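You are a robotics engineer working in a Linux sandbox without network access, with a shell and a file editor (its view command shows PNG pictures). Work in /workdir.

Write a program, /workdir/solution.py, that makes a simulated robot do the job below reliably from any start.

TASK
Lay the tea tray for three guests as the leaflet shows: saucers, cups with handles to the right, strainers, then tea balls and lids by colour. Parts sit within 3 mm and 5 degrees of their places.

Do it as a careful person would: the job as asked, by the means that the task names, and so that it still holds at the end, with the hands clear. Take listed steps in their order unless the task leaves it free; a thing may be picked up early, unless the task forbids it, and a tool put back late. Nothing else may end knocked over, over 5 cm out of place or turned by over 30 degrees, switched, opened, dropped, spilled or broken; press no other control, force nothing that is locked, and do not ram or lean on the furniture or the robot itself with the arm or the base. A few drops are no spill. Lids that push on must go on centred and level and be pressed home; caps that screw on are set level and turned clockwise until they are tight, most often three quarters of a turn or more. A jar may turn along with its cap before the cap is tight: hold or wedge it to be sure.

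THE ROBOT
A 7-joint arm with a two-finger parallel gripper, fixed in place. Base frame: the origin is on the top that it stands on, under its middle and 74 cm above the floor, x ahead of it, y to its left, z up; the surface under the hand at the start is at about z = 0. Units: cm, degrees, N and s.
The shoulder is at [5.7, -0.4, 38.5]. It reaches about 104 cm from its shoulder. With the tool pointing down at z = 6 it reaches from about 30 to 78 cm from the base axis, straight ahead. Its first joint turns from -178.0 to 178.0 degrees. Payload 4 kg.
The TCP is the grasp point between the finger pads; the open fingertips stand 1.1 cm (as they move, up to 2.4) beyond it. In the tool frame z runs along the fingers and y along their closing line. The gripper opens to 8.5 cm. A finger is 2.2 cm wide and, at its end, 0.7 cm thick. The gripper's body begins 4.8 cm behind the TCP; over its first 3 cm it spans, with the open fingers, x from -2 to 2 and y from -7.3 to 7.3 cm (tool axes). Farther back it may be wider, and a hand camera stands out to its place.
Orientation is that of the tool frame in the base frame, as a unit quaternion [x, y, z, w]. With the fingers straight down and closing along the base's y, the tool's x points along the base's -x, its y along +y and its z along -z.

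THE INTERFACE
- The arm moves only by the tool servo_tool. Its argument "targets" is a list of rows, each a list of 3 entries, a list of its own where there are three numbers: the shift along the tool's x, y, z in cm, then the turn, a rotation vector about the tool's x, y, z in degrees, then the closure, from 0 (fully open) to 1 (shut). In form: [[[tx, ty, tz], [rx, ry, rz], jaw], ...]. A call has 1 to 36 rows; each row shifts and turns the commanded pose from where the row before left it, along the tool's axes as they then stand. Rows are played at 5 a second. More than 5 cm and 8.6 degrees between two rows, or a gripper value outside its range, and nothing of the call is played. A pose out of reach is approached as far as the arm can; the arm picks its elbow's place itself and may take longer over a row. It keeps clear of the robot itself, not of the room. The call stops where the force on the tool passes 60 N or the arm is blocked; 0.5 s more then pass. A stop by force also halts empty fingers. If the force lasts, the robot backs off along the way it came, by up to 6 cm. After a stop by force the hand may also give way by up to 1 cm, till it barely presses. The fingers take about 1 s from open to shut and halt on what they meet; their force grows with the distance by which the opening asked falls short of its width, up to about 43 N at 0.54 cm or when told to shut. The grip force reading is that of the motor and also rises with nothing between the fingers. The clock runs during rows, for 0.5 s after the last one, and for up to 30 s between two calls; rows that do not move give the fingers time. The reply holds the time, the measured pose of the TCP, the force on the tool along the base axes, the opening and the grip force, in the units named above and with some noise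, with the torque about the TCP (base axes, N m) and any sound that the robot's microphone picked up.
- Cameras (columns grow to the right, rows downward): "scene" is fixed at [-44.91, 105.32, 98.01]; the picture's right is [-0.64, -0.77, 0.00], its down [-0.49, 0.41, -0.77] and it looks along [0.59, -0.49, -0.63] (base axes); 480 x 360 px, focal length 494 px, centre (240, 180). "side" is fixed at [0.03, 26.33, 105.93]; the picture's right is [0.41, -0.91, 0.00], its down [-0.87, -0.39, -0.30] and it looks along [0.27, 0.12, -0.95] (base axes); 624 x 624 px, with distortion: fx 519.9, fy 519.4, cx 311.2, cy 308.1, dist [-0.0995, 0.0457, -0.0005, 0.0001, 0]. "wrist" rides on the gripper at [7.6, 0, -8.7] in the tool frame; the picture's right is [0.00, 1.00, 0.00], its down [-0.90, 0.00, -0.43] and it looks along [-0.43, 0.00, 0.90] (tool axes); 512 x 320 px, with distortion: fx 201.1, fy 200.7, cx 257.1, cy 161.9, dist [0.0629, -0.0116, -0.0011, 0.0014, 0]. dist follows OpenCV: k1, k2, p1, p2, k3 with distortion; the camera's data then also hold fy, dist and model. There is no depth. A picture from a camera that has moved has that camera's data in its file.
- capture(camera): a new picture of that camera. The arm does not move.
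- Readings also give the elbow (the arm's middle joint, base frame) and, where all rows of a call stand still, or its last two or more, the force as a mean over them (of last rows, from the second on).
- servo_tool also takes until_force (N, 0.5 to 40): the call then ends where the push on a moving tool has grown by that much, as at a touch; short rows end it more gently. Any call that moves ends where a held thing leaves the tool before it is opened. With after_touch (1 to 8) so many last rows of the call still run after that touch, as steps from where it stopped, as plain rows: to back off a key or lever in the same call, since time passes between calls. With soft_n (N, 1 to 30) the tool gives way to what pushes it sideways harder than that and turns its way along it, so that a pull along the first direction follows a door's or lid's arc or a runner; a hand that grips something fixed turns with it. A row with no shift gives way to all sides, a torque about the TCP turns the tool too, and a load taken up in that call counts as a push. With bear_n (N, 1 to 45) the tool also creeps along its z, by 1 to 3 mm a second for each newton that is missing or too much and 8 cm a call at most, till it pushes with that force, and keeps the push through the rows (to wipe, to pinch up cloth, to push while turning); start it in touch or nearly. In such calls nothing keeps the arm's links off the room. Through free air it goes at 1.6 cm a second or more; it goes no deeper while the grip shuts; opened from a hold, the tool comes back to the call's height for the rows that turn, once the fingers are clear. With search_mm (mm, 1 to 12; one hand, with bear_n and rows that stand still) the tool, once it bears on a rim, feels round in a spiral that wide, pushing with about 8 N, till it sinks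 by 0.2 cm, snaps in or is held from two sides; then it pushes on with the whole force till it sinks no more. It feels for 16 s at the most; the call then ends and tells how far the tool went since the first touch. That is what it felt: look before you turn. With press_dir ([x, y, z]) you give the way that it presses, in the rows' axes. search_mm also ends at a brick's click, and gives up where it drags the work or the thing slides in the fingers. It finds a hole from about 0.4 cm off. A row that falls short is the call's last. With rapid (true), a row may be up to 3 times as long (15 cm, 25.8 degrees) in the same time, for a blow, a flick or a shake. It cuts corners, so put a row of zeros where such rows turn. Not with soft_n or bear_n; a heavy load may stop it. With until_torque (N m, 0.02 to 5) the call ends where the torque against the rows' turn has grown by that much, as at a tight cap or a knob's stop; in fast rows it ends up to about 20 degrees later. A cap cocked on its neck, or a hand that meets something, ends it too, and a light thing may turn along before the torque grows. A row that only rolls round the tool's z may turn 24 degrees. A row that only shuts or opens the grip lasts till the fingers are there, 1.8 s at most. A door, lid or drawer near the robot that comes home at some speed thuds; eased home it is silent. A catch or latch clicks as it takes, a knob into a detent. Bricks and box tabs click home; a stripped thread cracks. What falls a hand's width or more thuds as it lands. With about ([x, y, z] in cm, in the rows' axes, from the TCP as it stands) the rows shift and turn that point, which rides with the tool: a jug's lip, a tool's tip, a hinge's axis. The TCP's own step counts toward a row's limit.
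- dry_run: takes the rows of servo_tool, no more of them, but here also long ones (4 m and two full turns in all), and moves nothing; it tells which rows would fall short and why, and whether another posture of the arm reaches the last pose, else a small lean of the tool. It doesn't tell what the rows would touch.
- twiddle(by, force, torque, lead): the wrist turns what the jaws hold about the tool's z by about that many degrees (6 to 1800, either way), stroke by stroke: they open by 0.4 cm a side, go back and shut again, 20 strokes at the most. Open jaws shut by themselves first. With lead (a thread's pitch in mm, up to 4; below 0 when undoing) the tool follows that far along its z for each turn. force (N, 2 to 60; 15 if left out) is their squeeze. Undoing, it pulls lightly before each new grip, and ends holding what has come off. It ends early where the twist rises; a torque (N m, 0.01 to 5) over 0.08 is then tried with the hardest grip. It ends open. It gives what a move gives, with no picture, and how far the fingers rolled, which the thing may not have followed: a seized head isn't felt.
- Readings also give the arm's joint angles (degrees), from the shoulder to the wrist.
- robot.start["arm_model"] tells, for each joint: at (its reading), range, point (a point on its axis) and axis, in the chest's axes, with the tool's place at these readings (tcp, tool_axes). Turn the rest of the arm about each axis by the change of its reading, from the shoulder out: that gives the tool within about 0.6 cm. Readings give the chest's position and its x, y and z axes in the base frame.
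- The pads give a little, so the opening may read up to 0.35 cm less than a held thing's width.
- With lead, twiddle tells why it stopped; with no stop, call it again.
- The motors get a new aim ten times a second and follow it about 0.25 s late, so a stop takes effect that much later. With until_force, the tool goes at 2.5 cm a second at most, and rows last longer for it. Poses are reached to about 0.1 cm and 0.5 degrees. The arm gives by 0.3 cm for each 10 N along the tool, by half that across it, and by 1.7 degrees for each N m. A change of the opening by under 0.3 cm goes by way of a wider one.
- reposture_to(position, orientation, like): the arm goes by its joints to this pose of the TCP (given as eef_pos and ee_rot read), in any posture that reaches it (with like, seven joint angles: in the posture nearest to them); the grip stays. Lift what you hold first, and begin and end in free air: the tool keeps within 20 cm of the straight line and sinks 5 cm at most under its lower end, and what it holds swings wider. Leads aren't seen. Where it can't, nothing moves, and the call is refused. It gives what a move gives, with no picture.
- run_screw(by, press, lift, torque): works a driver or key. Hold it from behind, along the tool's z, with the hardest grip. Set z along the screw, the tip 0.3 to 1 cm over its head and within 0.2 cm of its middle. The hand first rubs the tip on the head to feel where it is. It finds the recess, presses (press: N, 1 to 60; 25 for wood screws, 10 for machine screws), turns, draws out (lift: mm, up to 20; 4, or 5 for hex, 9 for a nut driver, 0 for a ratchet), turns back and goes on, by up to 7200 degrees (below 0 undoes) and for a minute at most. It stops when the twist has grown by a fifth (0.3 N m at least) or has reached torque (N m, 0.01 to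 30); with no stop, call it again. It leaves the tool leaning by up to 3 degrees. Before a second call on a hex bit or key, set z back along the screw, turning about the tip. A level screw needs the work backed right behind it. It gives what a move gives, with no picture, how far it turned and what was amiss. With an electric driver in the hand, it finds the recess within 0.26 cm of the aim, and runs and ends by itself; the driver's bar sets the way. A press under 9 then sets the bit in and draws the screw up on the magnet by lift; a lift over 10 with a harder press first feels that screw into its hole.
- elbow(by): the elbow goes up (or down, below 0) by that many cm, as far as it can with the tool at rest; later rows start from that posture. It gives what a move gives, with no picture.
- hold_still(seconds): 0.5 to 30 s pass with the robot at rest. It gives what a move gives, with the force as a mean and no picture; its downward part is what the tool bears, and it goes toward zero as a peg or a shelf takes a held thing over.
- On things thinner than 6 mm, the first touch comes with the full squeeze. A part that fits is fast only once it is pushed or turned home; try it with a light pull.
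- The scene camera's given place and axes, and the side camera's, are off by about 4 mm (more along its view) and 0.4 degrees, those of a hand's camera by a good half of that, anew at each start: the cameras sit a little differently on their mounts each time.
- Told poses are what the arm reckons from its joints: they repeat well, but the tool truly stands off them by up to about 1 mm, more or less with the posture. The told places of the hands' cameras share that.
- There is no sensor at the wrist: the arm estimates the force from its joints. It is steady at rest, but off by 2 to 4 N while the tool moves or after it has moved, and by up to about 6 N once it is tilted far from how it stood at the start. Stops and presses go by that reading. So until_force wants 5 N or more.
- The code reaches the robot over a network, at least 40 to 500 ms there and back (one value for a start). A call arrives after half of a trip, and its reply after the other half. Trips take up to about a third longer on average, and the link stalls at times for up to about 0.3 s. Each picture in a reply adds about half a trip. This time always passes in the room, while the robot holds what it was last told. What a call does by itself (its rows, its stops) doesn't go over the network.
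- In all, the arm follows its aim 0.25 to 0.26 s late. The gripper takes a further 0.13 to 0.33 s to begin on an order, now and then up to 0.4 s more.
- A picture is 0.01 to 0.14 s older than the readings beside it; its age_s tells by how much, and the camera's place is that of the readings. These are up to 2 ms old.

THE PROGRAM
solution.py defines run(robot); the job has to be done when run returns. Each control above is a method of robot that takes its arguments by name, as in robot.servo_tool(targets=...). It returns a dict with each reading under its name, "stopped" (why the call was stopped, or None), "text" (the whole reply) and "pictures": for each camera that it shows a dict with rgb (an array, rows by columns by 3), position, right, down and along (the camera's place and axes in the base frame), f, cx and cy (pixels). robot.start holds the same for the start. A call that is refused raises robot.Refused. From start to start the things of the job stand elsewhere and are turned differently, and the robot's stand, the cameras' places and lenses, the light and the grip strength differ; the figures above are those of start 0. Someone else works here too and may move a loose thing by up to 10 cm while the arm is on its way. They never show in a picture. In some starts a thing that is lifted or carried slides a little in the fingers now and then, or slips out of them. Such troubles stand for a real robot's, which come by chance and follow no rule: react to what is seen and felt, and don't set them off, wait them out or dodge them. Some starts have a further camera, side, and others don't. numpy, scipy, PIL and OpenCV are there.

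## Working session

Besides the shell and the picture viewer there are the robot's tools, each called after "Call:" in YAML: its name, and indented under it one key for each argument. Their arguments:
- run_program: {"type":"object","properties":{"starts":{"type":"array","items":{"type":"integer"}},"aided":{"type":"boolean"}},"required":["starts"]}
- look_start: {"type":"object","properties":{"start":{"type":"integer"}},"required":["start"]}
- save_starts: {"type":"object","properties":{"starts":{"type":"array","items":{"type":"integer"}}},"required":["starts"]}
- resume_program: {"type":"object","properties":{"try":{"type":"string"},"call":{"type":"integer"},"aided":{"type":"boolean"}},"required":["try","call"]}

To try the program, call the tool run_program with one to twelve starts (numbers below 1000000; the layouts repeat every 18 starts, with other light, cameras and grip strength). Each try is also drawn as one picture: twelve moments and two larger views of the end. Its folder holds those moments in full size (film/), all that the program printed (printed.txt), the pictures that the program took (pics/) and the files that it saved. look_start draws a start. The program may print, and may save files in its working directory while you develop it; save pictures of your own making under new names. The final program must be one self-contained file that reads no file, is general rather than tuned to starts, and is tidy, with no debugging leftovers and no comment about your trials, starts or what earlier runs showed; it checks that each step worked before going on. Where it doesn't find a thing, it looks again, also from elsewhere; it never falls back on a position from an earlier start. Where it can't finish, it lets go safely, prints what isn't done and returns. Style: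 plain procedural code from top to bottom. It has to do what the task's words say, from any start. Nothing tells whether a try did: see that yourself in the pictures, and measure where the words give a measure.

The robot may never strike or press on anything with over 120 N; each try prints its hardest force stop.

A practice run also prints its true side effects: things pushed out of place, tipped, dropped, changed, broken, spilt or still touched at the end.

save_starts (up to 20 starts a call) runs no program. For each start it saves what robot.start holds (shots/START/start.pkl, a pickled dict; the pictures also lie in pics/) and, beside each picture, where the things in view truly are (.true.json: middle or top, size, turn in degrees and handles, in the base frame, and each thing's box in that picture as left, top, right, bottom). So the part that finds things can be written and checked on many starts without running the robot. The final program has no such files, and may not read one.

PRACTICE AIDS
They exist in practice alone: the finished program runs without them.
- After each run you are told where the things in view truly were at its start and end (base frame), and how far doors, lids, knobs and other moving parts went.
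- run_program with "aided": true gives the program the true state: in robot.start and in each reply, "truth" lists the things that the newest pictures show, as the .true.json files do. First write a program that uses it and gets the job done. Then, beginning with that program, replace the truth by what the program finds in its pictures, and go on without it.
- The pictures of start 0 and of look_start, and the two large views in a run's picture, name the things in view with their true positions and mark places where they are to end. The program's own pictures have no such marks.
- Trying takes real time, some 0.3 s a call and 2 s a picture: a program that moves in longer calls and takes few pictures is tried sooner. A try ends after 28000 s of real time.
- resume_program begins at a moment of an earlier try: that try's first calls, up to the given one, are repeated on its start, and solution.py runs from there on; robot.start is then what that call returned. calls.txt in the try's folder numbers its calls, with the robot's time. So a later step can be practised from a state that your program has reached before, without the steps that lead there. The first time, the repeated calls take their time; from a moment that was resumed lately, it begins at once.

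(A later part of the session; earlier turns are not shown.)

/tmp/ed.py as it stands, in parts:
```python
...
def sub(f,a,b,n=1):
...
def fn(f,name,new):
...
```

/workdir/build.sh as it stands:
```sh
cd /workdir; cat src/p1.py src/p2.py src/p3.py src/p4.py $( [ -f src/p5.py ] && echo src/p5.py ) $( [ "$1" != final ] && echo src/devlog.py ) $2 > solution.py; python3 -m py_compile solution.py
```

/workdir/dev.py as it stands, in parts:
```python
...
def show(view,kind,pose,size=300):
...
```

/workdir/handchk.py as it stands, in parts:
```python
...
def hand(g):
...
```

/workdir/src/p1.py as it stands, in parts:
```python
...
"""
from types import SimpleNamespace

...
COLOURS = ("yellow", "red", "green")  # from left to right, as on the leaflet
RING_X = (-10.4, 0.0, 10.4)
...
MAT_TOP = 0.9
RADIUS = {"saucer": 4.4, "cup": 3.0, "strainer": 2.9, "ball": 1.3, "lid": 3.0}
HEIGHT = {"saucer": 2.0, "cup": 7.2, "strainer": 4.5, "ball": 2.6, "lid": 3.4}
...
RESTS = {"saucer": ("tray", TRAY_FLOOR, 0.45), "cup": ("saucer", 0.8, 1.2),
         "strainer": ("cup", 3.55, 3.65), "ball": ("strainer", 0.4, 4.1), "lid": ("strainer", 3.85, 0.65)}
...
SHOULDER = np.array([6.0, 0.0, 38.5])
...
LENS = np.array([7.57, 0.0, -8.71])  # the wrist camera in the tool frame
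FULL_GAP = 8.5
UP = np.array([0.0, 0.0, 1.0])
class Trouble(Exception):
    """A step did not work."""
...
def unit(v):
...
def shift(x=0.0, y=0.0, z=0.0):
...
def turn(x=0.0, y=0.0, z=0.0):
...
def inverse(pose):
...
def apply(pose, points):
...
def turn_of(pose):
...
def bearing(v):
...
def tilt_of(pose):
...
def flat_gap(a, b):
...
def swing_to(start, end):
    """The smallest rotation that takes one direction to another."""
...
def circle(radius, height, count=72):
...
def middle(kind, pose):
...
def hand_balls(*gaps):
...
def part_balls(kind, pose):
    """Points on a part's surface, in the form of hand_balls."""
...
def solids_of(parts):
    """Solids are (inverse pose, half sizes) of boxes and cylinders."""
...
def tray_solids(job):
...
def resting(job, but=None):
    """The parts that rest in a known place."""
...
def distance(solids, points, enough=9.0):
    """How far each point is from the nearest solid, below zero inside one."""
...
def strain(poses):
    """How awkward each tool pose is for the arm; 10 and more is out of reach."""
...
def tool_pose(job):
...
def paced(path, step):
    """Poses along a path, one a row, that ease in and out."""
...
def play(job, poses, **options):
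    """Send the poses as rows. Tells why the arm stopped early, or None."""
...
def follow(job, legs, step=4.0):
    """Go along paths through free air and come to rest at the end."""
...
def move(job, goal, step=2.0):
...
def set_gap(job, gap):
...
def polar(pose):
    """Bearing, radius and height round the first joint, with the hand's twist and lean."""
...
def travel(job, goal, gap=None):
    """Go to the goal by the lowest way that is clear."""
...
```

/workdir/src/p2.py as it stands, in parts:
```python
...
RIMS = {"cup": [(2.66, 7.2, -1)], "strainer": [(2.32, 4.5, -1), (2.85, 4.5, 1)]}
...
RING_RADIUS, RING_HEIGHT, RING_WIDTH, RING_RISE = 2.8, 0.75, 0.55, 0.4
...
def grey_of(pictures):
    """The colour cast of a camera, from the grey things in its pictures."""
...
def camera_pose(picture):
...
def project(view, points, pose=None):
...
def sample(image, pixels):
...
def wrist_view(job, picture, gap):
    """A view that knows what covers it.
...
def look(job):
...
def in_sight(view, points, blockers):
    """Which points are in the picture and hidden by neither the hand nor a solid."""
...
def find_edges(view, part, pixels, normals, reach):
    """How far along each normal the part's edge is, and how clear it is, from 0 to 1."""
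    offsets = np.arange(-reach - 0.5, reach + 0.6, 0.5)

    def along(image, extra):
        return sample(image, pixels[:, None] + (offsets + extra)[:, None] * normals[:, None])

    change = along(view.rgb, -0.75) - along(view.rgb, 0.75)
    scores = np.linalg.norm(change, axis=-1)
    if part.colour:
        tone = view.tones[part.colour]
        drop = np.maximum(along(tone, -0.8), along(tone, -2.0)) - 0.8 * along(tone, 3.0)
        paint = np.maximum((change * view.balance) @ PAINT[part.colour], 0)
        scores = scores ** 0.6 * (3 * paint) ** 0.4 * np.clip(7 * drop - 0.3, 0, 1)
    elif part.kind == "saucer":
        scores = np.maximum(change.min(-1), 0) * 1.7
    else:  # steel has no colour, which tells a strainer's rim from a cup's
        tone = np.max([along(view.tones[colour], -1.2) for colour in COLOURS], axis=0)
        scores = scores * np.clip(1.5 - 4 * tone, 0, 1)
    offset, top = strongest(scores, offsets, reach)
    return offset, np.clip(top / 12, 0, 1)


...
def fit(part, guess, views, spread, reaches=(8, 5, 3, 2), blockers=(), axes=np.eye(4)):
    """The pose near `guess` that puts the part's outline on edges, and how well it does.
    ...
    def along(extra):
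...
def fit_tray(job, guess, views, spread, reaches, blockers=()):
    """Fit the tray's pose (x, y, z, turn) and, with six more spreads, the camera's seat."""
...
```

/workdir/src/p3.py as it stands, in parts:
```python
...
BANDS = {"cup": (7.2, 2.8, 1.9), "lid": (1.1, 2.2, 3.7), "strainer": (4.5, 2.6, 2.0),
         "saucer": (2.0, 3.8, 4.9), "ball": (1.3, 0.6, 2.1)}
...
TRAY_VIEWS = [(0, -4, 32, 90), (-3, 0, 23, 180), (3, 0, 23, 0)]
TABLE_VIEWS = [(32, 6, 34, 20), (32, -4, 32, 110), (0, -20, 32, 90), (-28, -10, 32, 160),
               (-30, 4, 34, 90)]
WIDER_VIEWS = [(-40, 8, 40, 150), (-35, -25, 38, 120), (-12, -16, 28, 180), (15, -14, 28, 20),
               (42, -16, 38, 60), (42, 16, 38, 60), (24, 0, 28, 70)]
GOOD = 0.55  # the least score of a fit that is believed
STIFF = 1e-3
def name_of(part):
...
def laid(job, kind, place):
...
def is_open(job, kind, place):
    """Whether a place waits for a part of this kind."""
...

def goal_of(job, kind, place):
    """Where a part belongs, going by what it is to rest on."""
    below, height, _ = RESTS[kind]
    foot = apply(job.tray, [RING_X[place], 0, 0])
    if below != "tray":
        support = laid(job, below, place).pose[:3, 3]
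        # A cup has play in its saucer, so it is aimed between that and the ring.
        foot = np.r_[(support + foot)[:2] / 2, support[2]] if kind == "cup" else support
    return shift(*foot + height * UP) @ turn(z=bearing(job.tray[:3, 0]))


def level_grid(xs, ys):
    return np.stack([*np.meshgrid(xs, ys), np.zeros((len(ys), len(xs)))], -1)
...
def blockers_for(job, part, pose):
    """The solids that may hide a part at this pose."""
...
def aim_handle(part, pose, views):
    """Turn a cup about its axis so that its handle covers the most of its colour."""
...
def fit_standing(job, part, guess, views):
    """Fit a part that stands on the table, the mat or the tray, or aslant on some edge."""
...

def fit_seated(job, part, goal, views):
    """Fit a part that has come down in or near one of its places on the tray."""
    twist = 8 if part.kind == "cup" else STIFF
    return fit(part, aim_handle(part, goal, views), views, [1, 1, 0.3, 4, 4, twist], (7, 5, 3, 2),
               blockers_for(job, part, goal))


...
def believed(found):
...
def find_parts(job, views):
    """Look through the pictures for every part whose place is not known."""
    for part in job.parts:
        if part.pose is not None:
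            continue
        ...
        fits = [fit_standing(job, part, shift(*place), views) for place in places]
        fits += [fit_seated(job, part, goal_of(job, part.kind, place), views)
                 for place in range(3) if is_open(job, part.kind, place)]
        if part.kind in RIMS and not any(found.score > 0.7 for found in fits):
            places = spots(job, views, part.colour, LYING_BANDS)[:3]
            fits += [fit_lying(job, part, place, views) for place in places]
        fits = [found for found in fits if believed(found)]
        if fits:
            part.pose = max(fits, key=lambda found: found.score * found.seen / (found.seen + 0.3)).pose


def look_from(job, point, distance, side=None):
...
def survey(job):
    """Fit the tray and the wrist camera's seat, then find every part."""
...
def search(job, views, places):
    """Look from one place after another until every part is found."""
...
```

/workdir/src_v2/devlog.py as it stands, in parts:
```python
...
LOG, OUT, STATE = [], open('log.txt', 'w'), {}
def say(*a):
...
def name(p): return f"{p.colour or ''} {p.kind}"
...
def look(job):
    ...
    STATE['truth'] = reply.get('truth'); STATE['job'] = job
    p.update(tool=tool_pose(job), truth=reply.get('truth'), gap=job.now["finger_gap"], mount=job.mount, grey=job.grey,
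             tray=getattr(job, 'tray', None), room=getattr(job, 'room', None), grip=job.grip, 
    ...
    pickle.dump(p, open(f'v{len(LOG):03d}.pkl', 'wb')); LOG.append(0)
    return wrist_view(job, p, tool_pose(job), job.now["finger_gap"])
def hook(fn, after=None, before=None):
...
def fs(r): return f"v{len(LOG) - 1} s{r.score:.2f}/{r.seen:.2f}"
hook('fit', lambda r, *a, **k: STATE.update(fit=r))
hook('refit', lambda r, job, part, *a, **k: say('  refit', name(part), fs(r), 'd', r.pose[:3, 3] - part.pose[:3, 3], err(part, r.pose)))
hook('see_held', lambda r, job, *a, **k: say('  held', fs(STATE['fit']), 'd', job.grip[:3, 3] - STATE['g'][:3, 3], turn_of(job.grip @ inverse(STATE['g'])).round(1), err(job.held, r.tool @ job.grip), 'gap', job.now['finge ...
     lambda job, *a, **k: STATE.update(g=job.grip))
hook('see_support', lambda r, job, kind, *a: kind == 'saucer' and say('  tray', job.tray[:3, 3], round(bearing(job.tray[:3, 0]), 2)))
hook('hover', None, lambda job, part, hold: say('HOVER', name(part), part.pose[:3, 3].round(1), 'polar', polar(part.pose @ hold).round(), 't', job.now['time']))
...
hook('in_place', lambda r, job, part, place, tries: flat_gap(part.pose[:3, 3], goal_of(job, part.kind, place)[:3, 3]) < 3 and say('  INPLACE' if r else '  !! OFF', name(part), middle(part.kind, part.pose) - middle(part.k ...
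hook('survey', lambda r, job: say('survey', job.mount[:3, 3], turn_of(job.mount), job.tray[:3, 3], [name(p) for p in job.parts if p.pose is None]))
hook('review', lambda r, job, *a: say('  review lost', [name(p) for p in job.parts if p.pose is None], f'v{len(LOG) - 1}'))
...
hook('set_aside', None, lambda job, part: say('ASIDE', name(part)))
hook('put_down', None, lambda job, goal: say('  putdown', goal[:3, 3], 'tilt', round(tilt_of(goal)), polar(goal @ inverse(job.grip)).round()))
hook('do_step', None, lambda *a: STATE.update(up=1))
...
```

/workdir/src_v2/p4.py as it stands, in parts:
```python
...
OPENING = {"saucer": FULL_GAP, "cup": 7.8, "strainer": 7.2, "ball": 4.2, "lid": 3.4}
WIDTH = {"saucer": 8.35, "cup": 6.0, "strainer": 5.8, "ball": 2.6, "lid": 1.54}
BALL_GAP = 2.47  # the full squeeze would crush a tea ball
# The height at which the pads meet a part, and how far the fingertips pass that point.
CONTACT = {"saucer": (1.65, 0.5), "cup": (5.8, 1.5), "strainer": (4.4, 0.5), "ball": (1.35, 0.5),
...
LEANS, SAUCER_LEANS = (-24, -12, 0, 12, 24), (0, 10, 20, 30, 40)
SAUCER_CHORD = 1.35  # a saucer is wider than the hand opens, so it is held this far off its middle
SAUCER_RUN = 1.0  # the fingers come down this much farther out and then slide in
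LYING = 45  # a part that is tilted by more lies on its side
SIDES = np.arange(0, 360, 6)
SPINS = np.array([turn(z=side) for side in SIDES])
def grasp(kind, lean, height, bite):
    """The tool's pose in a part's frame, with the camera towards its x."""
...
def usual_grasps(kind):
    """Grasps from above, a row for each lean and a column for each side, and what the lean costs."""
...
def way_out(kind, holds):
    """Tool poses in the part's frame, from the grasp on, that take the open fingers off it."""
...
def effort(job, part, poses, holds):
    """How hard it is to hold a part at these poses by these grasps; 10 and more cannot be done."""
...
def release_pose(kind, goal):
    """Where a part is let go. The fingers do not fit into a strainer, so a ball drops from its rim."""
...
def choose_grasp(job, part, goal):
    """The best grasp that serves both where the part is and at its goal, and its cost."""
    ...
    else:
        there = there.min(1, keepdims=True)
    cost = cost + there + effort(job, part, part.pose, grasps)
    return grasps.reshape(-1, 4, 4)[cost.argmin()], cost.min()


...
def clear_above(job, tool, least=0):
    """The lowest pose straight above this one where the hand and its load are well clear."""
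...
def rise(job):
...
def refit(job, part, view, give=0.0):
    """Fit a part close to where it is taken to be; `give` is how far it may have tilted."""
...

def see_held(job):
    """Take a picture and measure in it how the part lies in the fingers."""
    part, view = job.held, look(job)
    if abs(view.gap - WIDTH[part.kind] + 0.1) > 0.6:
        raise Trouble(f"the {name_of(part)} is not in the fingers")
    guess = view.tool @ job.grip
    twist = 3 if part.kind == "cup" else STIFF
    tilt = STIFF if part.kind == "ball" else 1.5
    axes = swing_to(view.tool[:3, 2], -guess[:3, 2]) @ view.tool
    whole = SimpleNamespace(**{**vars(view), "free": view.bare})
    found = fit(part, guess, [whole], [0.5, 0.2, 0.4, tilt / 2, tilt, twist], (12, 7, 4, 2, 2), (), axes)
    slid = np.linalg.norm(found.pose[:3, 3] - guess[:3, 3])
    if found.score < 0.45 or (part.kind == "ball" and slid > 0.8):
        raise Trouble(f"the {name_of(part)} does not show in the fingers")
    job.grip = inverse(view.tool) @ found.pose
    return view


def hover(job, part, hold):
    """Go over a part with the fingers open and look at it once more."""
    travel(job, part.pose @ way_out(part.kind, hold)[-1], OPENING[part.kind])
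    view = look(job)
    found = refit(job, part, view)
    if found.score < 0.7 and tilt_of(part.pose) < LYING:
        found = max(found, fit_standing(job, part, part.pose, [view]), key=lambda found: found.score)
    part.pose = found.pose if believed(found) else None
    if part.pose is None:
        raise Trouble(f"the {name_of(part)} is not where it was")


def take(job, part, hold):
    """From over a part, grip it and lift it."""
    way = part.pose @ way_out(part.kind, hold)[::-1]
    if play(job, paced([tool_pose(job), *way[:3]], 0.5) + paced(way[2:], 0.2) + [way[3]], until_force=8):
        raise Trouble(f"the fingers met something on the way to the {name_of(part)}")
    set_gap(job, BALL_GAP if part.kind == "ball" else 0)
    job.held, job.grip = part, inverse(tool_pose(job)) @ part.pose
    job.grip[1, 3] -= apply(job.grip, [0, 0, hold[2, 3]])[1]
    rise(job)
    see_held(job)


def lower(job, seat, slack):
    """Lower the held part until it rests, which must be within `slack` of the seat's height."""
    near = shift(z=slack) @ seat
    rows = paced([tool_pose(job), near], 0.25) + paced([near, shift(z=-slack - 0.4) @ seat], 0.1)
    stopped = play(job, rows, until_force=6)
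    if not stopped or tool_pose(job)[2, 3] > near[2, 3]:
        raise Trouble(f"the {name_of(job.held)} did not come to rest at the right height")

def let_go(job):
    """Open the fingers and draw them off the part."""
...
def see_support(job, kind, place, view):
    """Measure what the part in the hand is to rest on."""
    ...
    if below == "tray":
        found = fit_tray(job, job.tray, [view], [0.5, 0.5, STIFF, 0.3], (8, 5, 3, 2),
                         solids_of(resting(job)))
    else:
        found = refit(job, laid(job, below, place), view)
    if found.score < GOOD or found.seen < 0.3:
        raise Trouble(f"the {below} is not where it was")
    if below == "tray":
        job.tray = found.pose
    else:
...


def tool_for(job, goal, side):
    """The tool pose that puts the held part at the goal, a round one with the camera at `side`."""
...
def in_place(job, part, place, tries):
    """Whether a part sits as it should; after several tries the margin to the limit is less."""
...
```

View /workdir/pics/m.png

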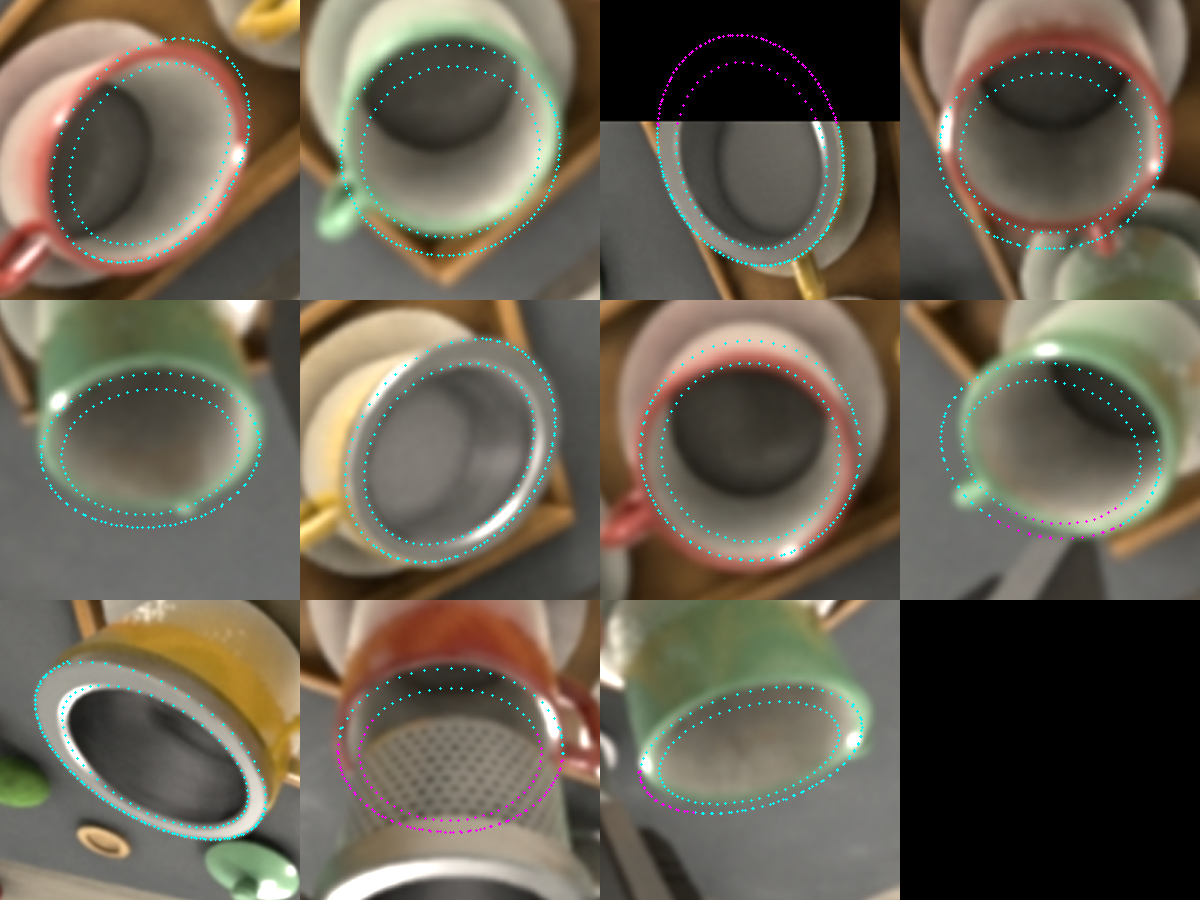

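```bash
cd /workdir; cat > /tmp/e3.py <<'E'
exec(open('/tmp/ed.py').read())
sub('src/p2.py','''    else:  # steel has no colour, which tells a strainer's rim from a cup's
        tone = np.max([along(view.tones[colour], -1.2) for colour in COLOURS], axis=0)
        scores = scores * np.clip(1.5 - 4 * tone, 0, 1)
''','')
fn('src/p3.py','is_open','')
fn('src/p3.py','goal_of','''
def goal_of(job, kind, place):
    """Where a part belongs, going by what it is to rest on."""
    below, height, _ = RESTS[kind]
    foot = apply(job.tray, [RING_X[place], 0, 0])
    if below != "tray":
        support = laid(job, below, place)
        support = (support.pose if support else goal_of(job, below, place))[:3, 3]
        # A cup has play in its saucer, so it is aimed between that and the ring.
        foot = np.r_[(support + foot)[:2] / 2, support[2]] if kind == "cup" else support
    return shift(*foot + height * UP) @ turn(z=bearing(job.tray[:3, 0]))
''')
fn('src/p3.py','fit_seated','''
def shows_bare_rim(job, place, views):
    """Whether the far rim of the cup at this place shows its colour, which a strainer would hide."""
    cup, tones = goal_of(job, "cup", place), []
    rims = apply(cup, [circle(radius, HEIGHT["cup"]) for radius in (2.65, 2.83, 3.0)])
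    for view in views:
        far = (rims[0] - cup[:3, 3])[:, :2] @ (cup[:2, 3] - view.pose[:2, 3]) > 0
        tone = sample(view.tones[COLOURS[place]], project(view, rims)).max(0)
        tones += list(tone[far & in_sight(view, rims[1], ())])
    return len(tones) > 0 and np.mean(tones) > 0.15


def fit_seated(job, part, place, views):
    """Fit a part that has come down in or near one of its places on the tray."""
    goal, twist = goal_of(job, part.kind, place), 8 if part.kind == "cup" else STIFF
    if part.kind == "strainer" and (shows_bare_rim(job, place, views) or not laid(job, "cup", place)):
        return SimpleNamespace(pose=goal, score=0.0, seen=0.0)
    return fit(part, aim_handle(part, goal, views), views, [1, 1, 0.3, 3, 3, twist], (7, 5, 3, 2),
               blockers_for(job, part, goal))
''')
sub('src/p3.py','''        fits += [fit_seated(job, part, goal_of(job, part.kind, place), views)
                 for place in range(3) if is_open(job, part.kind, place)]
''','''        fits += [fit_seated(job, part, place, views) for place in range(3)
                 if not laid(job, part.kind, place)]
''')
sub('src/p3.py','''        fits = [found for found in fits if believed(found)]
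''','''        taken = [middle(part.kind, other.pose) for other in resting(job) if other.kind == part.kind]
        fits = [found for found in fits if believed(found)
                and all(np.linalg.norm(middle(part.kind, found.pose) - spot) > 2 for spot in taken)]
''')
fn('src/p3.py','upright','')

# ---- grips
sub('src/p4.py','''WIDTH = {"saucer": 8.35,''','''WIDTH = {"saucer": 8.4,''')
sub('src/p4.py','''BALL_GAP = 2.47  # the full squeeze would crush a tea ball
''','''# The opening that is asked for where the full squeeze would shoot a part out or crush it.
SQUEEZE = {"saucer": 8.0, "ball": 2.47}
FIRM_GAP = 8.28  # a saucer that reads narrower has begun to slide out
''')
sub('src/p4.py','SAUCER_CHORD = 1.35','SAUCER_CHORD = 0.9')
sub('src/p4.py','SAUCER_RUN = 1.0','SAUCER_RUN = 1.3')
sub('src/p4.py','''    cost = cost + there + effort(job, part, part.pose, grasps)
''','''    if part.kind == "saucer" and part.tried is not None:  # a sixteenth of a turn on, its rim grips alike
        there = there + (np.cos(np.radians(16 * (bearing((part.pose @ grasps)[..., :3, 0]) - part.tried))) > -0.5)
    cost = cost + there + effort(job, part, part.pose, grasps)
''')
fn('src/p4.py','see_held','''
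def see_held(job):
    """Take a picture and measure in it how the part lies in the fingers."""
    part, view = job.held, look(job)
    guess = view.tool @ job.grip
    axes = swing_to(view.tool[:3, 2], -guess[:3, 2]) @ view.tool
    whole = SimpleNamespace(**{**vars(view), "free": view.bare})
    twist = 3 if part.kind == "cup" else STIFF
    found, tilted = (fit(part, guess, [whole], [0.5, 0.2, 0.4, tilt / 2, tilt, twist],
                         (12, 7, 4, 2, 2), (), axes) for tilt in (STIFF, 3))
    if part.kind == "ball":
        gone = found.score < 0.45 or np.linalg.norm(found.pose[:3, 3] - guess[:3, 3]) > 0.9
    else:
        gone = view.gap < SQUEEZE.get(part.kind, 0.8) + 0.1
        found = tilted if tilted.score > found.score + 0.03 else found
    if gone:
        part.pose = job.held = None
        raise Trouble(f"the {name_of(part)} is not in the fingers")
    if found.score < 0.45:
        raise Trouble(f"the {name_of(part)} does not lie in the fingers as it should")
    job.grip, job.sight = inverse(view.tool) @ found.pose, view
    return view
''')
fn('src/p4.py','hover','''
def hover(job, part, hold):
    """Go over a part with the fingers open and look at it once more."""
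    travel(job, part.pose @ way_out(part.kind, hold)[-1], OPENING[part.kind])
    view, before = look(job), part.pose
    found = refit(job, part, view)
    if found.score < 0.7 and tilt_of(before) < LYING and before[2, 3] < 2:
        afresh = fit_standing(job, part, before, [view])
        found = afresh if afresh.score > found.score + 0.1 else found
    part.pose = found.pose if believed(found) else None
    if part.pose is None or flat_gap(part.pose[:3, 3], before[:3, 3]) > 1.2:
        raise Trouble(f"the {name_of(part)} is not where it was")
''')
fn('src/p4.py','take','''
def take(job, part, hold):
    """From over a part, grip it, lift it a little to see that the grip holds, and lift it clear."""
    way = part.pose @ way_out(part.kind, hold)[::-1]
    if play(job, paced([tool_pose(job), *way[:3]], 0.5) + paced(way[2:], 0.2) + [way[3]], until_force=8):
        raise Trouble(f"the fingers met something on the way to the {name_of(part)}")
    set_gap(job, SQUEEZE.get(part.kind, 0))
    grip = inverse(tool_pose(job)) @ part.pose
    grip[1, 3] -= apply(grip, [0, 0, hold[2, 3]])[1]
    job.held, job.grip, part.tried = part, grip, bearing(way[3][:3, 0])
    move(job, shift(z=1.4) @ way[3], 0.7)
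    see_held(job)
    if part.kind == "saucer" and (job.now["finger_gap"] < FIRM_GAP or tilt_of(job.grip @ inverse(grip)) > 5):
        play(job, paced([tool_pose(job), way[3]], 0.3), until_force=6)
        job.grip = grip
        let_go(job)
        raise Trouble("the grip on the saucer is not firm")
    rise(job)
''')
sub('src/p4.py','''        found = fit_tray(job, job.tray, [view], [0.5, 0.5, STIFF, 0.3], (8, 5, 3, 2),
                         solids_of(resting(job)))
    else:
        found = refit(job, laid(job, below, place), view)
    if found.score < GOOD or found.seen < 0.3:
        raise Trouble(f"the {below} is not where it was")
''','''        found = fit_tray(job, job.tray, [view], [0.5, 0.5, STIFF, 0.1], (8, 5, 3, 2),
                         solids_of(resting(job)) + tray_solids(job)[1:])
    else:
        found = refit(job, laid(job, below, place), view)
    if found.score < GOOD or found.seen < 0.3:
        raise Trouble(f"the {below} is not where it was")
''')
fn('src/p4.py','lay','''
def lookout(job, goal, seat):
    """A tool pose beside the seat from which the camera sees past the held part to its support."""
    below, _, depth = RESTS[job.held.kind]
    rim = apply(goal, circle(RADIUS.get(below, RING_RADIUS), depth))
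    others = [part for part in resting(job) if flat_gap(part.pose[:3, 3], goal[:3, 3]) > 2]
    blockers, plans = tray_solids(job)[1:] + solids_of(others), []
    for back in (4.5, 7, 9.5, 12):
        tool = clear_above(job, shift(*-back * unit(seat[:3, 0] * [1, 1, 0])) @ seat, 1.5)
        view = SimpleNamespace(**{**vars(job.sight), "tool": tool, "pose": tool @ job.mount})
        plans.append((strain(tool)[0] + back / 25 - 2 * in_sight(view, rim, blockers).mean(), tool))
    return min(plans, key=lambda plan: plan[0])[1]


def choose_side(job, place):
    """The best bearing of the camera for laying the held part, or None if the grip does not serve."""
    goal = release_pose(job.held.kind, goal_of(job, job.held.kind, place))
    spun = np.array([tool_for(job, goal, side) for side in SIDES]) @ job.grip
    cost = effort(job, job.held, spun, inverse(job.grip))
    return SIDES[cost.argmin()] if cost.min() < 10 else None


def lay(job, place, side):
    """Carry the held part to its place, seat it, let go and see where it has come to rest."""
    part, kind = job.held, job.held.kind

    def seat():
        return tool_for(job, goal_of(job, kind, place), side)

    over = shift(z=RESTS[kind][2] + 0.4)
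    travel(job, lookout(job, goal_of(job, kind, place), over @ seat()))
    see_support(job, kind, place, see_held(job))
    above = shift(z=1) @ over @ seat()
    follow(job, [[tool_pose(job), shift(z=tool_pose(job)[2, 3] - above[2, 3]) @ above, above]], 2)
    see_held(job)
    goal = goal_of(job, kind, place)
    if kind == "ball":
        lowest = apply(seat(), hand_balls(WIDTH[kind])[:, :3])[:, 2].min()
        move(job, shift(z=goal[2, 3] + RESTS[kind][2] + 0.25 - lowest) @ seat(), 0.4)
    else:
        move(job, over @ seat(), 0.4)
        lower(job, seat(), 0.5)
    let_go(job)
    if kind != "ball":
        goal = shift(*part.pose[:2, 3], goal[2, 3]) @ turn(z=bearing(part.pose[:3, 0]))
    part.pose, part.tried = goal, None
    found = refit(job, part, look(job), give=2)
    part.pose = found.pose if believed(found) else None
    if part.pose is None:
        raise Trouble(f"the {name_of(part)} does not show in its place")
''')
E
python3 /tmp/e3.py
cat > src/p5.py <<'E'


# ---------------------------------------------------------------- when a part is awkward or lost

# Grasps across a cup or strainer that is not upright: leans, and heights from the rim down.
STEEP_LEANS, STEEP_DEPTHS = (45, 57, 70, 90, 125, -125), (-0.2, 0.6, 1.4, 2.7)
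SPARE_PLACES = level_grid(np.arange(-8, 35, 3), np.arange(-16, 5, 3)).reshape(-1, 3)  # on the mat


def spare_places(job, part):
    """The roomiest free places on the mat."""
    places = apply(job.room, SPARE_PLACES + MAT_TOP * UP)
    room = distance(tray_solids(job) + solids_of(resting(job, part)), places + 1.5 * UP, 12)
    order = np.argsort(-room)[:14]
    return places[order][room[order] > min(RADIUS[part.kind] + 3.5, room.max() - 0.1)]


def rest_for(kind, hold, lying):
    """A part's pose on the ground at the origin: upright, or on its side under the hand."""
    if not lying:
        return np.eye(4)
    down = np.cross(hold[:3, 1], UP)
    rest = turn(y=90) @ turn(z=-bearing(down * np.sign(down @ hold[:3, 2] + 1e-9)))
    rest = shift(*-middle(kind, rest)) @ rest
    return shift(z=-part_balls(kind, rest)[:, 2].min()) @ rest


def choose_spare_place(job, part, holds):
    """For each grasp the best pose on a spare place, and its cost. Upright is best."""
    places = np.array([shift(*place) @ SPINS[::3] for place in spare_places(job, part)])
    goals, costs = [], []
    for lying in (False, True) if part.kind in RIMS else (False,):
        goals.append(places.reshape(-1, 1, 4, 4) @ [rest_for(part.kind, hold, lying) for hold in holds])
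        outward = (unit(goals[-1][..., :2, 3] - SHOULDER[:2]) * goals[-1][..., :2, 2]).sum(-1)
        # A part that lies with its mouth to the robot is the easiest to stand up.
        costs.append(effort(job, part, goals[-1], holds) + lying * (4 + outward))
    goals, costs = np.concatenate(goals), np.concatenate(costs)
    return goals[costs.argmin(0), np.arange(len(holds))], costs.min(0)


def put_away(job):
    """Set the held part down on a spare place."""
    (goal,), (cost,) = choose_spare_place(job, job.held, inverse(job.grip)[None])
    if cost >= 10:
        raise Trouble(f"there is no room to set the {name_of(job.held)} down")
    travel(job, clear_above(job, goal @ inverse(job.grip), 2))
    see_held(job)
    move(job, shift(z=1.5) @ goal @ inverse(job.grip), 1)
    lower(job, goal @ inverse(job.grip), 1.0)
    let_go(job)


def set_aside(job, part):
    """Stand a part on a spare place, or failing that lay it there so that it can be stood up."""
    grasps, cost = usual_grasps(part.kind)
    if tilt_of(part.pose) > LYING and part.kind in RIMS:
        grasps = np.array([SPINS @ grasp(part.kind, lean, HEIGHT[part.kind] - depth, 0.9)
                           for lean in STEEP_LEANS for depth in STEEP_DEPTHS])
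        cost = 0
    cost = cost + effort(job, part, part.pose, grasps)
    holds, cost = grasps[np.arange(len(grasps)), cost.argmin(1)], cost.min(1)
    holds, cost = holds[cost < 10], cost[cost < 10]
    if len(holds):
        cost = cost + choose_spare_place(job, part, holds)[1]
    if not (cost < 10).any():
        raise Trouble(f"the hand cannot get at the {name_of(part)}")
    hover(job, part, holds[cost.argmin()])
    part.place = None
    take(job, part, holds[cost.argmin()])
    put_away(job)


def review(job, views):
    """Follow every part that the pictures show shifted, and forget those that they do not show."""
    for part in sorted(resting(job), key=lambda part: -part.pose[2, 3]):
        twist = 3 if part.kind == "cup" else STIFF
        found = fit(part, part.pose, views, [0.4, 0.4, 0.05, 0.5, 0.5, twist], (5, 3, 2),
                    blockers_for(job, part, part.pose), swing_to(UP, part.pose[:3, 2]))
        if found.seen > 0.6 and found.score < 0.4:
            part.pose = part.place = None
        elif found.seen > 0.6 and found.score > 0.7 and flat_gap(found.pose[:3, 3], part.pose[:3, 3]) > 0.35:
            part.pose, part.place = found.pose, part.place if part.kind == "ball" else None


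def look_again(job):
    """Get clear, see what still is where it was, and find the rest."""
    if job.held:
        with suppress(Trouble):
            see_held(job)
    if not job.held:
        set_gap(job, min(job.now["finger_gap"] + 1.5, FULL_GAP))
    spot, side = tool_pose(job)[:3, 3] * [1, 1, 0] + 2 * UP, bearing(tool_pose(job)[:3, 0])
    move(job, clear_above(job, tool_pose(job), 4), 1.2)
    if not job.held:
        set_gap(job, FULL_GAP)
    views = [look_from(job, spot, 30, side + swing) for swing in (0, 90)]
    review(job, views)
    find_parts(job, views)
    search(job, views, TRAY_VIEWS[:1] + TABLE_VIEWS + WIDER_VIEWS)


# ---------------------------------------------------------------- the job

def in_the_way(job, part, pose):
    """The highest other part that rests at or over this pose of the part."""
    near = [other for other in resting(job, part) if not (other.kind == "ball" and other.place is not None)
            and flat_gap(middle(other.kind, other.pose), pose[:3, 3]) < RADIUS[part.kind] + 1
            and middle(other.kind, other.pose)[2] > pose[2, 3] + 0.3]
    return max(near, key=lambda other: other.pose[2, 3], default=None)


def do_step(job, kind, place, tries):
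    """One try at bringing a part of this kind to this place, or at clearing the way for that."""
    goal = goal_of(job, kind, place)
    fitting = [part for part in job.parts if part.kind == kind and part.place is None
               and part.colour in (None, COLOURS[place]) and part.pose is not None]
    part = job.held
    if part and not any(part is other for other in fitting):
        return put_away(job)
    if not part:
        if not fitting:
            raise Trouble(f"no {kind} is to be seen")
        near = [part for part in fitting if flat_gap(part.pose[:3, 3], goal[:3, 3]) < 6]
        hold, cost, part = min(((*choose_grasp(job, part, goal), part) for part in near or fitting),
                               key=lambda plan: plan[1])
        if near and tilt_of(part.pose) < LYING:
            found = refit(job, part, look_from(job, middle(kind, part.pose), 20))
            part.pose = found.pose if believed(found) else part.pose
            if accept(job, part, place, tries):
                return None
        blocker = in_the_way(job, part, part.pose) or in_the_way(job, part, goal)
        if blocker or cost >= 10 or tilt_of(part.pose) > LYING:
            set_aside(job, blocker or part)
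            return look_again(job)
        hover(job, part, hold)
        take(job, part, hold)
    side = choose_side(job, place)
    if side is None or in_the_way(job, part, goal):
        return put_away(job)
    lay(job, place, side)
    return accept(job, part, place, tries)


def run(robot):
    parts = [SimpleNamespace(kind=kind, colour=None if kind in ("saucer", "strainer") else colour,
                             pose=None, place=None, tried=None) for kind in BANDS for colour in COLOURS]
    picture = robot.start["pictures"]["wrist"]
    job = SimpleNamespace(robot=robot, now=robot.start, jaw=0.0, held=None, grip=None, parts=parts,
                          grey=grey_of([picture]))
    job.camera_offset = picture["position"] - apply(tool_pose(job), LENS)
    job.mount = job.told_mount = inverse(tool_pose(job)) @ shift(*-job.camera_offset) @ camera_pose(picture)
    tries = {(kind, place): 0 for kind in RESTS for place in range(3)}
    try:
        survey(job)
        while True:
            open_steps = [step for step in tries if not laid(job, *step)]
            if not open_steps:
                break
            step = open_steps[0]
            if tries[step] >= 7:
                raise Trouble(f"the {step[0]} could not be laid")
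            try:
                do_step(job, *step, tries[step])
            except Trouble as trouble:
                print(f"Looking again: {trouble}.")
                look_again(job)
            tries[step] += 1
        move(job, shift(z=6) @ tool_pose(job))
    except (Trouble, robot.Refused) as trouble:
        print(f"Stopped: {trouble}.")
E
cat > /tmp/e4.py <<'E'
exec(open('/tmp/ed.py').read())
s=open('src/p4.py').read()
s+='''

def accept(job, part, place, tries):
    """Count a part as laid if it sits as it should."""
    if in_place(job, part, place, tries):
        height = goal_of(job, part.kind, place)[2, 3]
        part.pose = shift(*middle(part.kind, part.pose)[:2], height) @ turn(z=bearing(part.pose[:3, 0]))
        part.place = place
    return part.place is not None
'''
open('src/p4.py','w').write(s)
sub('src/p1.py','from types import SimpleNamespace','from contextlib import suppress\nfrom types import SimpleNamespace')
sub('src/devlog.py','''mount=job.mount, grey=job.grey,''','''mount=job.mount, told_mount=job.told_mount, camera_offset=job.camera_offset, grey=job.grey,''')
sub('src/devlog.py','''wrist_view(job, p, tool_pose(job), job.now["finger_gap"])''','''wrist_view(job, p, job.now["finger_gap"])''')
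sub('src/devlog.py',"hook('fit', lambda r, *a, **k: STATE.update(fit=r))","hook('fit', lambda r, *a, **k: STATE.update(fit0=STATE.get('fit'), fit=r))")
sub('src/devlog.py',"say('  held', fs(STATE['fit']), 'd',","say('  held', fs(STATE['fit0']), '%.2f' % STATE['fit'].score, 'd',")
sub('src/devlog.py',"say('survey', job.mount[:3, 3], turn_of(job.mount),","say('survey', job.mount[:3, 3] - LENS, turn_of(inverse(job.told_mount) @ job.mount),")
sub('src/devlog.py',"hook('put_down', None, lambda job, goal: say('  putdown', goal[:3, 3], 'tilt', round(tilt_of(goal)), polar(goal @ inverse(job.grip)).round()))","hook('put_away', None, lambda job: say('  PUTAWAY', name(job.held)))\nhook('choose_spare_place', lambda r, job, part, holds: len(holds) == 1 and say('  spare', r[0][0][:3, 3], 'tilt', round(tilt_of(r[0][0])), 'cost', r[1], polar(r[0][0] @ holds[0]).round()))")
sub('src/devlog.py',"say('  tray', job.tray[:3, 3],","say('  tray', fs(STATE['tray']), job.tray[:3, 3],")
sub('src/devlog.py',"hook('refit',","hook('fit_tray', lambda r, *a, **k: STATE.update(tray=r))\nhook('refit',")
E
python3 /tmp/e4.py; sh build.sh dev; python3 -m pyflakes solution.py 2>&1 | head; python3 t6.py runs/008_start19
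```

```text
python3.13: No module named pyflakes
19 time 7 mount [ 7.49  0.49 -8.69] [-20.09 -19.9   88.26] [37.62 40.01]
   lid red [ 0.06 -0.04 -0.06] tilt 14 16 yaw 0 score 0.82 seen 4.8
```

Call:
run_program:
  starts: [1,3,4,6]
  aided: true

```text
start 1: the program ran to its end; ended at 318 s after 126 calls; force stops 0; side effects: guest saucer0 is still touched; picture: runs/018_start1/film.png
truly, at the start (base frame, cm): bamboo tea tray middle [37.8, 40.0, 2.4], turned -90.0 degrees; saucer middle [41.8, 75.0, 1.9], turned -90.0 degrees; yellow tea cup middle [31.1, 4.4, 4.5], turned -6.0 degrees; tea strainer middle [31.1, 18.8, 3.2], turned 171.0 degrees; yellow tea ball middle [11.6, 52.7, 1.3], turned 172.0 degrees; yellow cup lid middle [12.6, 41.1, 1.7], turned 69.0 degrees; saucer middle [29.3, 75.0, 1.9], turned -90.0 degrees; red tea cup middle [42.3, 16.2, 4.5], turned -90.0 degrees; tea strainer middle [22.3, 19.0, 3.2], turned -90.0 degrees; red tea ball middle [11.4, 68.5, 1.3], turned -87.0 degrees; red cup lid middle [14.1, 28.8, 2.2], turned 7.0 degrees; saucer middle [40.3, 63.5, 1.9], turned -90.0 degrees; green tea cup middle [44.0, -0.4, 4.5], turned -23.0 degrees; tea strainer middle [21.3, 9.5, 3.2], turned -90.0 degrees; green tea ball middle [25.7, 61.6, 2.2], turned 101.0 degrees; green cup lid middle [22.8, 50.0, 2.6], turned -90.0 degrees
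truly, at the end (base frame, cm): bamboo tea tray middle [37.8, 40.0, 2.4], turned -90.0 degrees; saucer middle [30.8, 29.7, 20.8], turned -65.0 degrees; yellow tea cup middle [31.1, 4.4, 4.5], turned -6.0 degrees; tea strainer middle [31.1, 18.8, 3.2], turned 171.0 degrees; yellow tea ball middle [11.6, 52.7, 1.3], turned 172.0 degrees; yellow cup lid middle [12.6, 41.1, 1.7], turned 69.0 degrees; saucer middle [37.6, 40.1, 2.5], turned -158.0 degrees; red tea cup middle [42.3, 16.2, 4.5], turned -90.0 degrees; tea strainer middle [22.3, 19.0, 3.2], turned -90.0 degrees; red tea ball middle [11.4, 68.5, 1.3], turned -87.0 degrees; red cup lid middle [14.1, 28.8, 2.2], turned 7.0 degrees; saucer middle [37.6, 50.4, 2.5], turned -166.0 degrees; green tea cup middle [44.0, -0.4, 4.5], turned -23.0 degrees; tea strainer middle [21.3, 9.5, 3.2], turned -90.0 degrees; green tea ball middle [25.7, 61.6, 2.2], turned 101.0 degrees; green cup lid middle [22.8, 50.0, 2.6], turned -90.0 degrees
Looking again: the saucer is not in the fingers.
Looking again: the tray is not where it was.
Looking again: the tray is not where it was.
Looking again: the tray is not where it was.
Looking again: the tray is not where it was.
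Looking again: the tray is not where it was.
Looking again: the tray is not where it was.
Looking again: the tray is not where it was.
Stopped: the saucer could not be laid.

start 3: the program ran to its end; ended at 224 s after 113 calls; force stops 0; side effects: guest saucer0 is still touched; picture: runs/018_start3/film.png
truly, at the start (base frame, cm): bamboo tea tray middle [37.8, 40.0, 2.4], turned -90.0 degrees; saucer middle [41.8, 75.0, 1.9], turned -90.0 degrees; yellow tea cup middle [30.9, 1.1, 4.5], turned -74.0 degrees; tea strainer middle [32.3, 12.0, 3.2], turned 133.0 degrees; yellow tea ball middle [16.2, 58.4, 2.2], turned -178.0 degrees; yellow cup lid middle [8.2, 50.3, 1.7], turned -105.0 degrees; saucer middle [31.0, 75.4, 1.9], turned 83.0 degrees; red tea cup middle [42.3, 16.2, 4.5], turned -90.0 degrees; tea strainer middle [22.3, 19.0, 3.2], turned -90.0 degrees; red tea ball middle [18.9, 63.3, 2.2], turned 81.0 degrees; red cup lid middle [22.5, 32.4, 2.6], turned 175.0 degrees; saucer middle [40.3, 63.5, 1.9], turned -90.0 degrees; green tea cup middle [46.8, 5.5, 4.5], turned 138.0 degrees; tea strainer middle [21.3, 9.5, 3.2], turned -90.0 degrees; green tea ball middle [25.6, 64.8, 2.2], turned 95.0 degrees; green cup lid middle [22.8, 48.4, 2.6], turned -120.0 degrees
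truly, at the end (base frame, cm): bamboo tea tray middle [37.8, 40.0, 2.4], turned -90.0 degrees; saucer middle [30.8, 29.7, 21.0], turned -65.0 degrees; yellow tea cup middle [30.9, 1.1, 4.5], turned -74.0 degrees; tea strainer middle [32.3, 12.0, 3.2], turned 133.0 degrees; yellow tea ball middle [16.2, 58.4, 2.2], turned -178.0 degrees; yellow cup lid middle [8.2, 50.3, 1.7], turned -105.0 degrees; saucer middle [37.6, 40.0, 2.5], turned 12.0 degrees; red tea cup middle [42.3, 16.2, 4.5], turned -90.0 degrees; tea strainer middle [22.3, 19.0, 3.2], turned -90.0 degrees; red tea ball middle [18.9, 63.3, 2.2], turned 81.0 degrees; red cup lid middle [22.5, 32.4, 2.6], turned 175.0 degrees; saucer middle [37.5, 50.4, 2.5], turned -157.0 degrees; green tea cup middle [46.8, 5.5, 4.5], turned 138.0 degrees; tea strainer middle [21.3, 9.5, 3.2], turned -90.0 degrees; green tea ball middle [25.6, 64.8, 2.2], turned 95.0 degrees; green cup lid middle [22.8, 48.4, 2.6], turned -120.0 degrees
Looking again: the tray is not where it was.
Looking again: the tray is not where it was.
Looking again: the tray is not where it was.
Looking again: the tray is not where it was.
Looking again: the tray is not where it was.
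Looking again: the tray is not where it was.
Looking again: the tray is not where it was.
Stopped: the saucer could not be laid.

start 4: the program ran to its end; ended at 259 s after 133 calls; force stops 0; side effects: guest saucer0 is still touched; picture: runs/018_start4/film.png
truly, at the start (base frame, cm): bamboo tea tray middle [35.6, 42.4, 2.4], turned -89.0 degrees; saucer middle [38.8, 77.5, 1.9], turned -89.0 degrees; yellow tea cup middle [29.4, 2.4, 4.5], turned -78.0 degrees; tea strainer middle [30.7, 19.7, 3.2], turned -89.0 degrees; yellow tea ball middle [15.5, 60.8, 2.2], turned 160.0 degrees; yellow cup lid middle [17.5, 43.6, 2.6], turned 176.0 degrees; saucer middle [26.3, 77.1, 1.9], turned -89.0 degrees; red tea cup middle [40.7, 18.7, 4.5], turned -89.0 degrees; tea strainer middle [20.7, 21.0, 3.2], turned -89.0 degrees; red tea ball middle [16.5, 65.7, 2.2], turned 22.0 degrees; red cup lid middle [15.3, 35.3, 2.6], turned -86.0 degrees; saucer middle [37.6, 65.9, 1.9], turned -89.0 degrees; green tea cup middle [46.4, 6.3, 4.5], turned 19.0 degrees; tea strainer middle [19.9, 11.5, 3.2], turned -89.0 degrees; green tea ball middle [26.2, 69.4, 2.2], turned 0.0 degrees; green cup lid middle [21.6, 53.6, 2.6], turned 114.0 degrees
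truly, at the end (base frame, cm): bamboo tea tray middle [35.7, 42.4, 2.4], turned -89.0 degrees; saucer middle [28.8, 32.2, 20.8], turned -66.0 degrees; yellow tea cup middle [29.4, 2.4, 4.5], turned -78.0 degrees; tea strainer middle [30.7, 19.7, 3.2], turned -89.0 degrees; yellow tea ball middle [15.5, 60.8, 2.2], turned 160.0 degrees; yellow cup lid middle [17.5, 43.6, 2.6], turned 176.0 degrees; saucer middle [35.4, 42.4, 2.5], turned -160.0 degrees; red tea cup middle [40.7, 18.7, 4.5], turned -89.0 degrees; tea strainer middle [20.7, 21.0, 3.2], turned -89.0 degrees; red tea ball middle [16.5, 65.7, 2.2], turned 22.0 degrees; red cup lid middle [15.3, 35.3, 2.6], turned -86.0 degrees; saucer middle [35.2, 52.8, 2.5], turned -152.0 degrees; green tea cup middle [46.4, 6.3, 4.5], turned 19.0 degrees; tea strainer middle [19.9, 11.5, 3.2], turned -89.0 degrees; green tea ball middle [26.2, 69.4, 2.2], turned 0.0 degrees; green cup lid middle [21.6, 53.6, 2.6], turned 114.0 degrees
Looking again: stopped in row 6: the held thing left the tool; the commanded pose is now the measured one.
Looking again: the saucer is not in the fingers.
Looking again: the tray is not where it was.
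Looking again: the tray is not where it was.
Looking again: the tray is not where it was.
Looking again: the tray is not where it was.
Looking again: the tray is not where it was.
Looking again: the tray is not where it was.
Looking again: the tray is not where it was.
Stopped: the saucer could not be laid.

start 6: the program ran to its end; ended at 238 s after 121 calls; force stops 0; side effects: guest saucer0 is still touched; picture: runs/018_start6/film.png
truly, at the start (base frame, cm): bamboo tea tray middle [37.8, 30.0, 2.4], turned -90.0 degrees; saucer middle [41.8, 65.0, 1.9], turned -90.0 degrees; yellow tea cup middle [33.9, -5.9, 4.5], turned -106.0 degrees; tea strainer middle [32.3, 7.5, 3.2], turned -90.0 degrees; yellow tea ball middle [12.0, 43.7, 1.3], turned -91.0 degrees; yellow cup lid middle [12.8, 28.1, 1.7], turned -148.0 degrees; saucer middle [29.3, 65.0, 1.9], turned -90.0 degrees; red tea cup middle [42.3, 6.2, 4.5], turned -90.0 degrees; tea strainer middle [22.3, 9.0, 3.2], turned -90.0 degrees; red tea ball middle [15.9, 57.9, 2.2], turned -163.0 degrees; red cup lid middle [26.6, 20.3, 2.6], turned -145.0 degrees; saucer middle [40.3, 53.5, 1.9], turned -90.0 degrees; green tea cup middle [53.6, -1.1, 3.6], turned -115.0 degrees; tea strainer middle [20.7, 0.6, 3.2], turned -179.0 degrees; green tea ball middle [28.3, 53.5, 2.4], turned -90.0 degrees; green cup lid middle [26.5, 35.5, 2.6], turned -105.0 degrees
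truly, at the end (base frame, cm): bamboo tea tray middle [37.8, 30.0, 2.4], turned -90.0 degrees; saucer middle [30.8, 20.2, 21.2], turned -63.0 degrees; yellow tea cup middle [33.9, -5.9, 4.5], turned -106.0 degrees; tea strainer middle [32.3, 7.5, 3.2], turned -90.0 degrees; yellow tea ball middle [12.0, 43.7, 1.3], turned -91.0 degrees; yellow cup lid middle [12.8, 28.1, 1.7], turned -148.0 degrees; saucer middle [37.5, 40.3, 2.5], turned -156.0 degrees; red tea cup middle [42.3, 6.2, 4.5], turned -90.0 degrees; tea strainer middle [22.3, 9.0, 3.2], turned -90.0 degrees; red tea ball middle [15.9, 57.9, 2.2], turned -163.0 degrees; red cup lid middle [26.6, 20.3, 2.6], turned -145.0 degrees; saucer middle [37.6, 30.0, 2.5], turned -162.0 degrees; green tea cup middle [53.6, -1.1, 3.6], turned -115.0 degrees; tea strainer middle [20.7, 0.6, 3.2], turned -179.0 degrees; green tea ball middle [28.3, 53.5, 2.4], turned -90.0 degrees; green cup lid middle [26.5, 35.5, 2.6], turned -105.0 degrees
Looking again: the tray is not where it was.
Looking again: the tray is not where it was.
Looking again: the tray is not where it was.
Looking again: the tray is not where it was.
Looking again: the tray is not where it was.
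Looking again: the tray is not where it was.
Looking again: the tray is not where it was.
Stopped: the saucer could not be laid.
```

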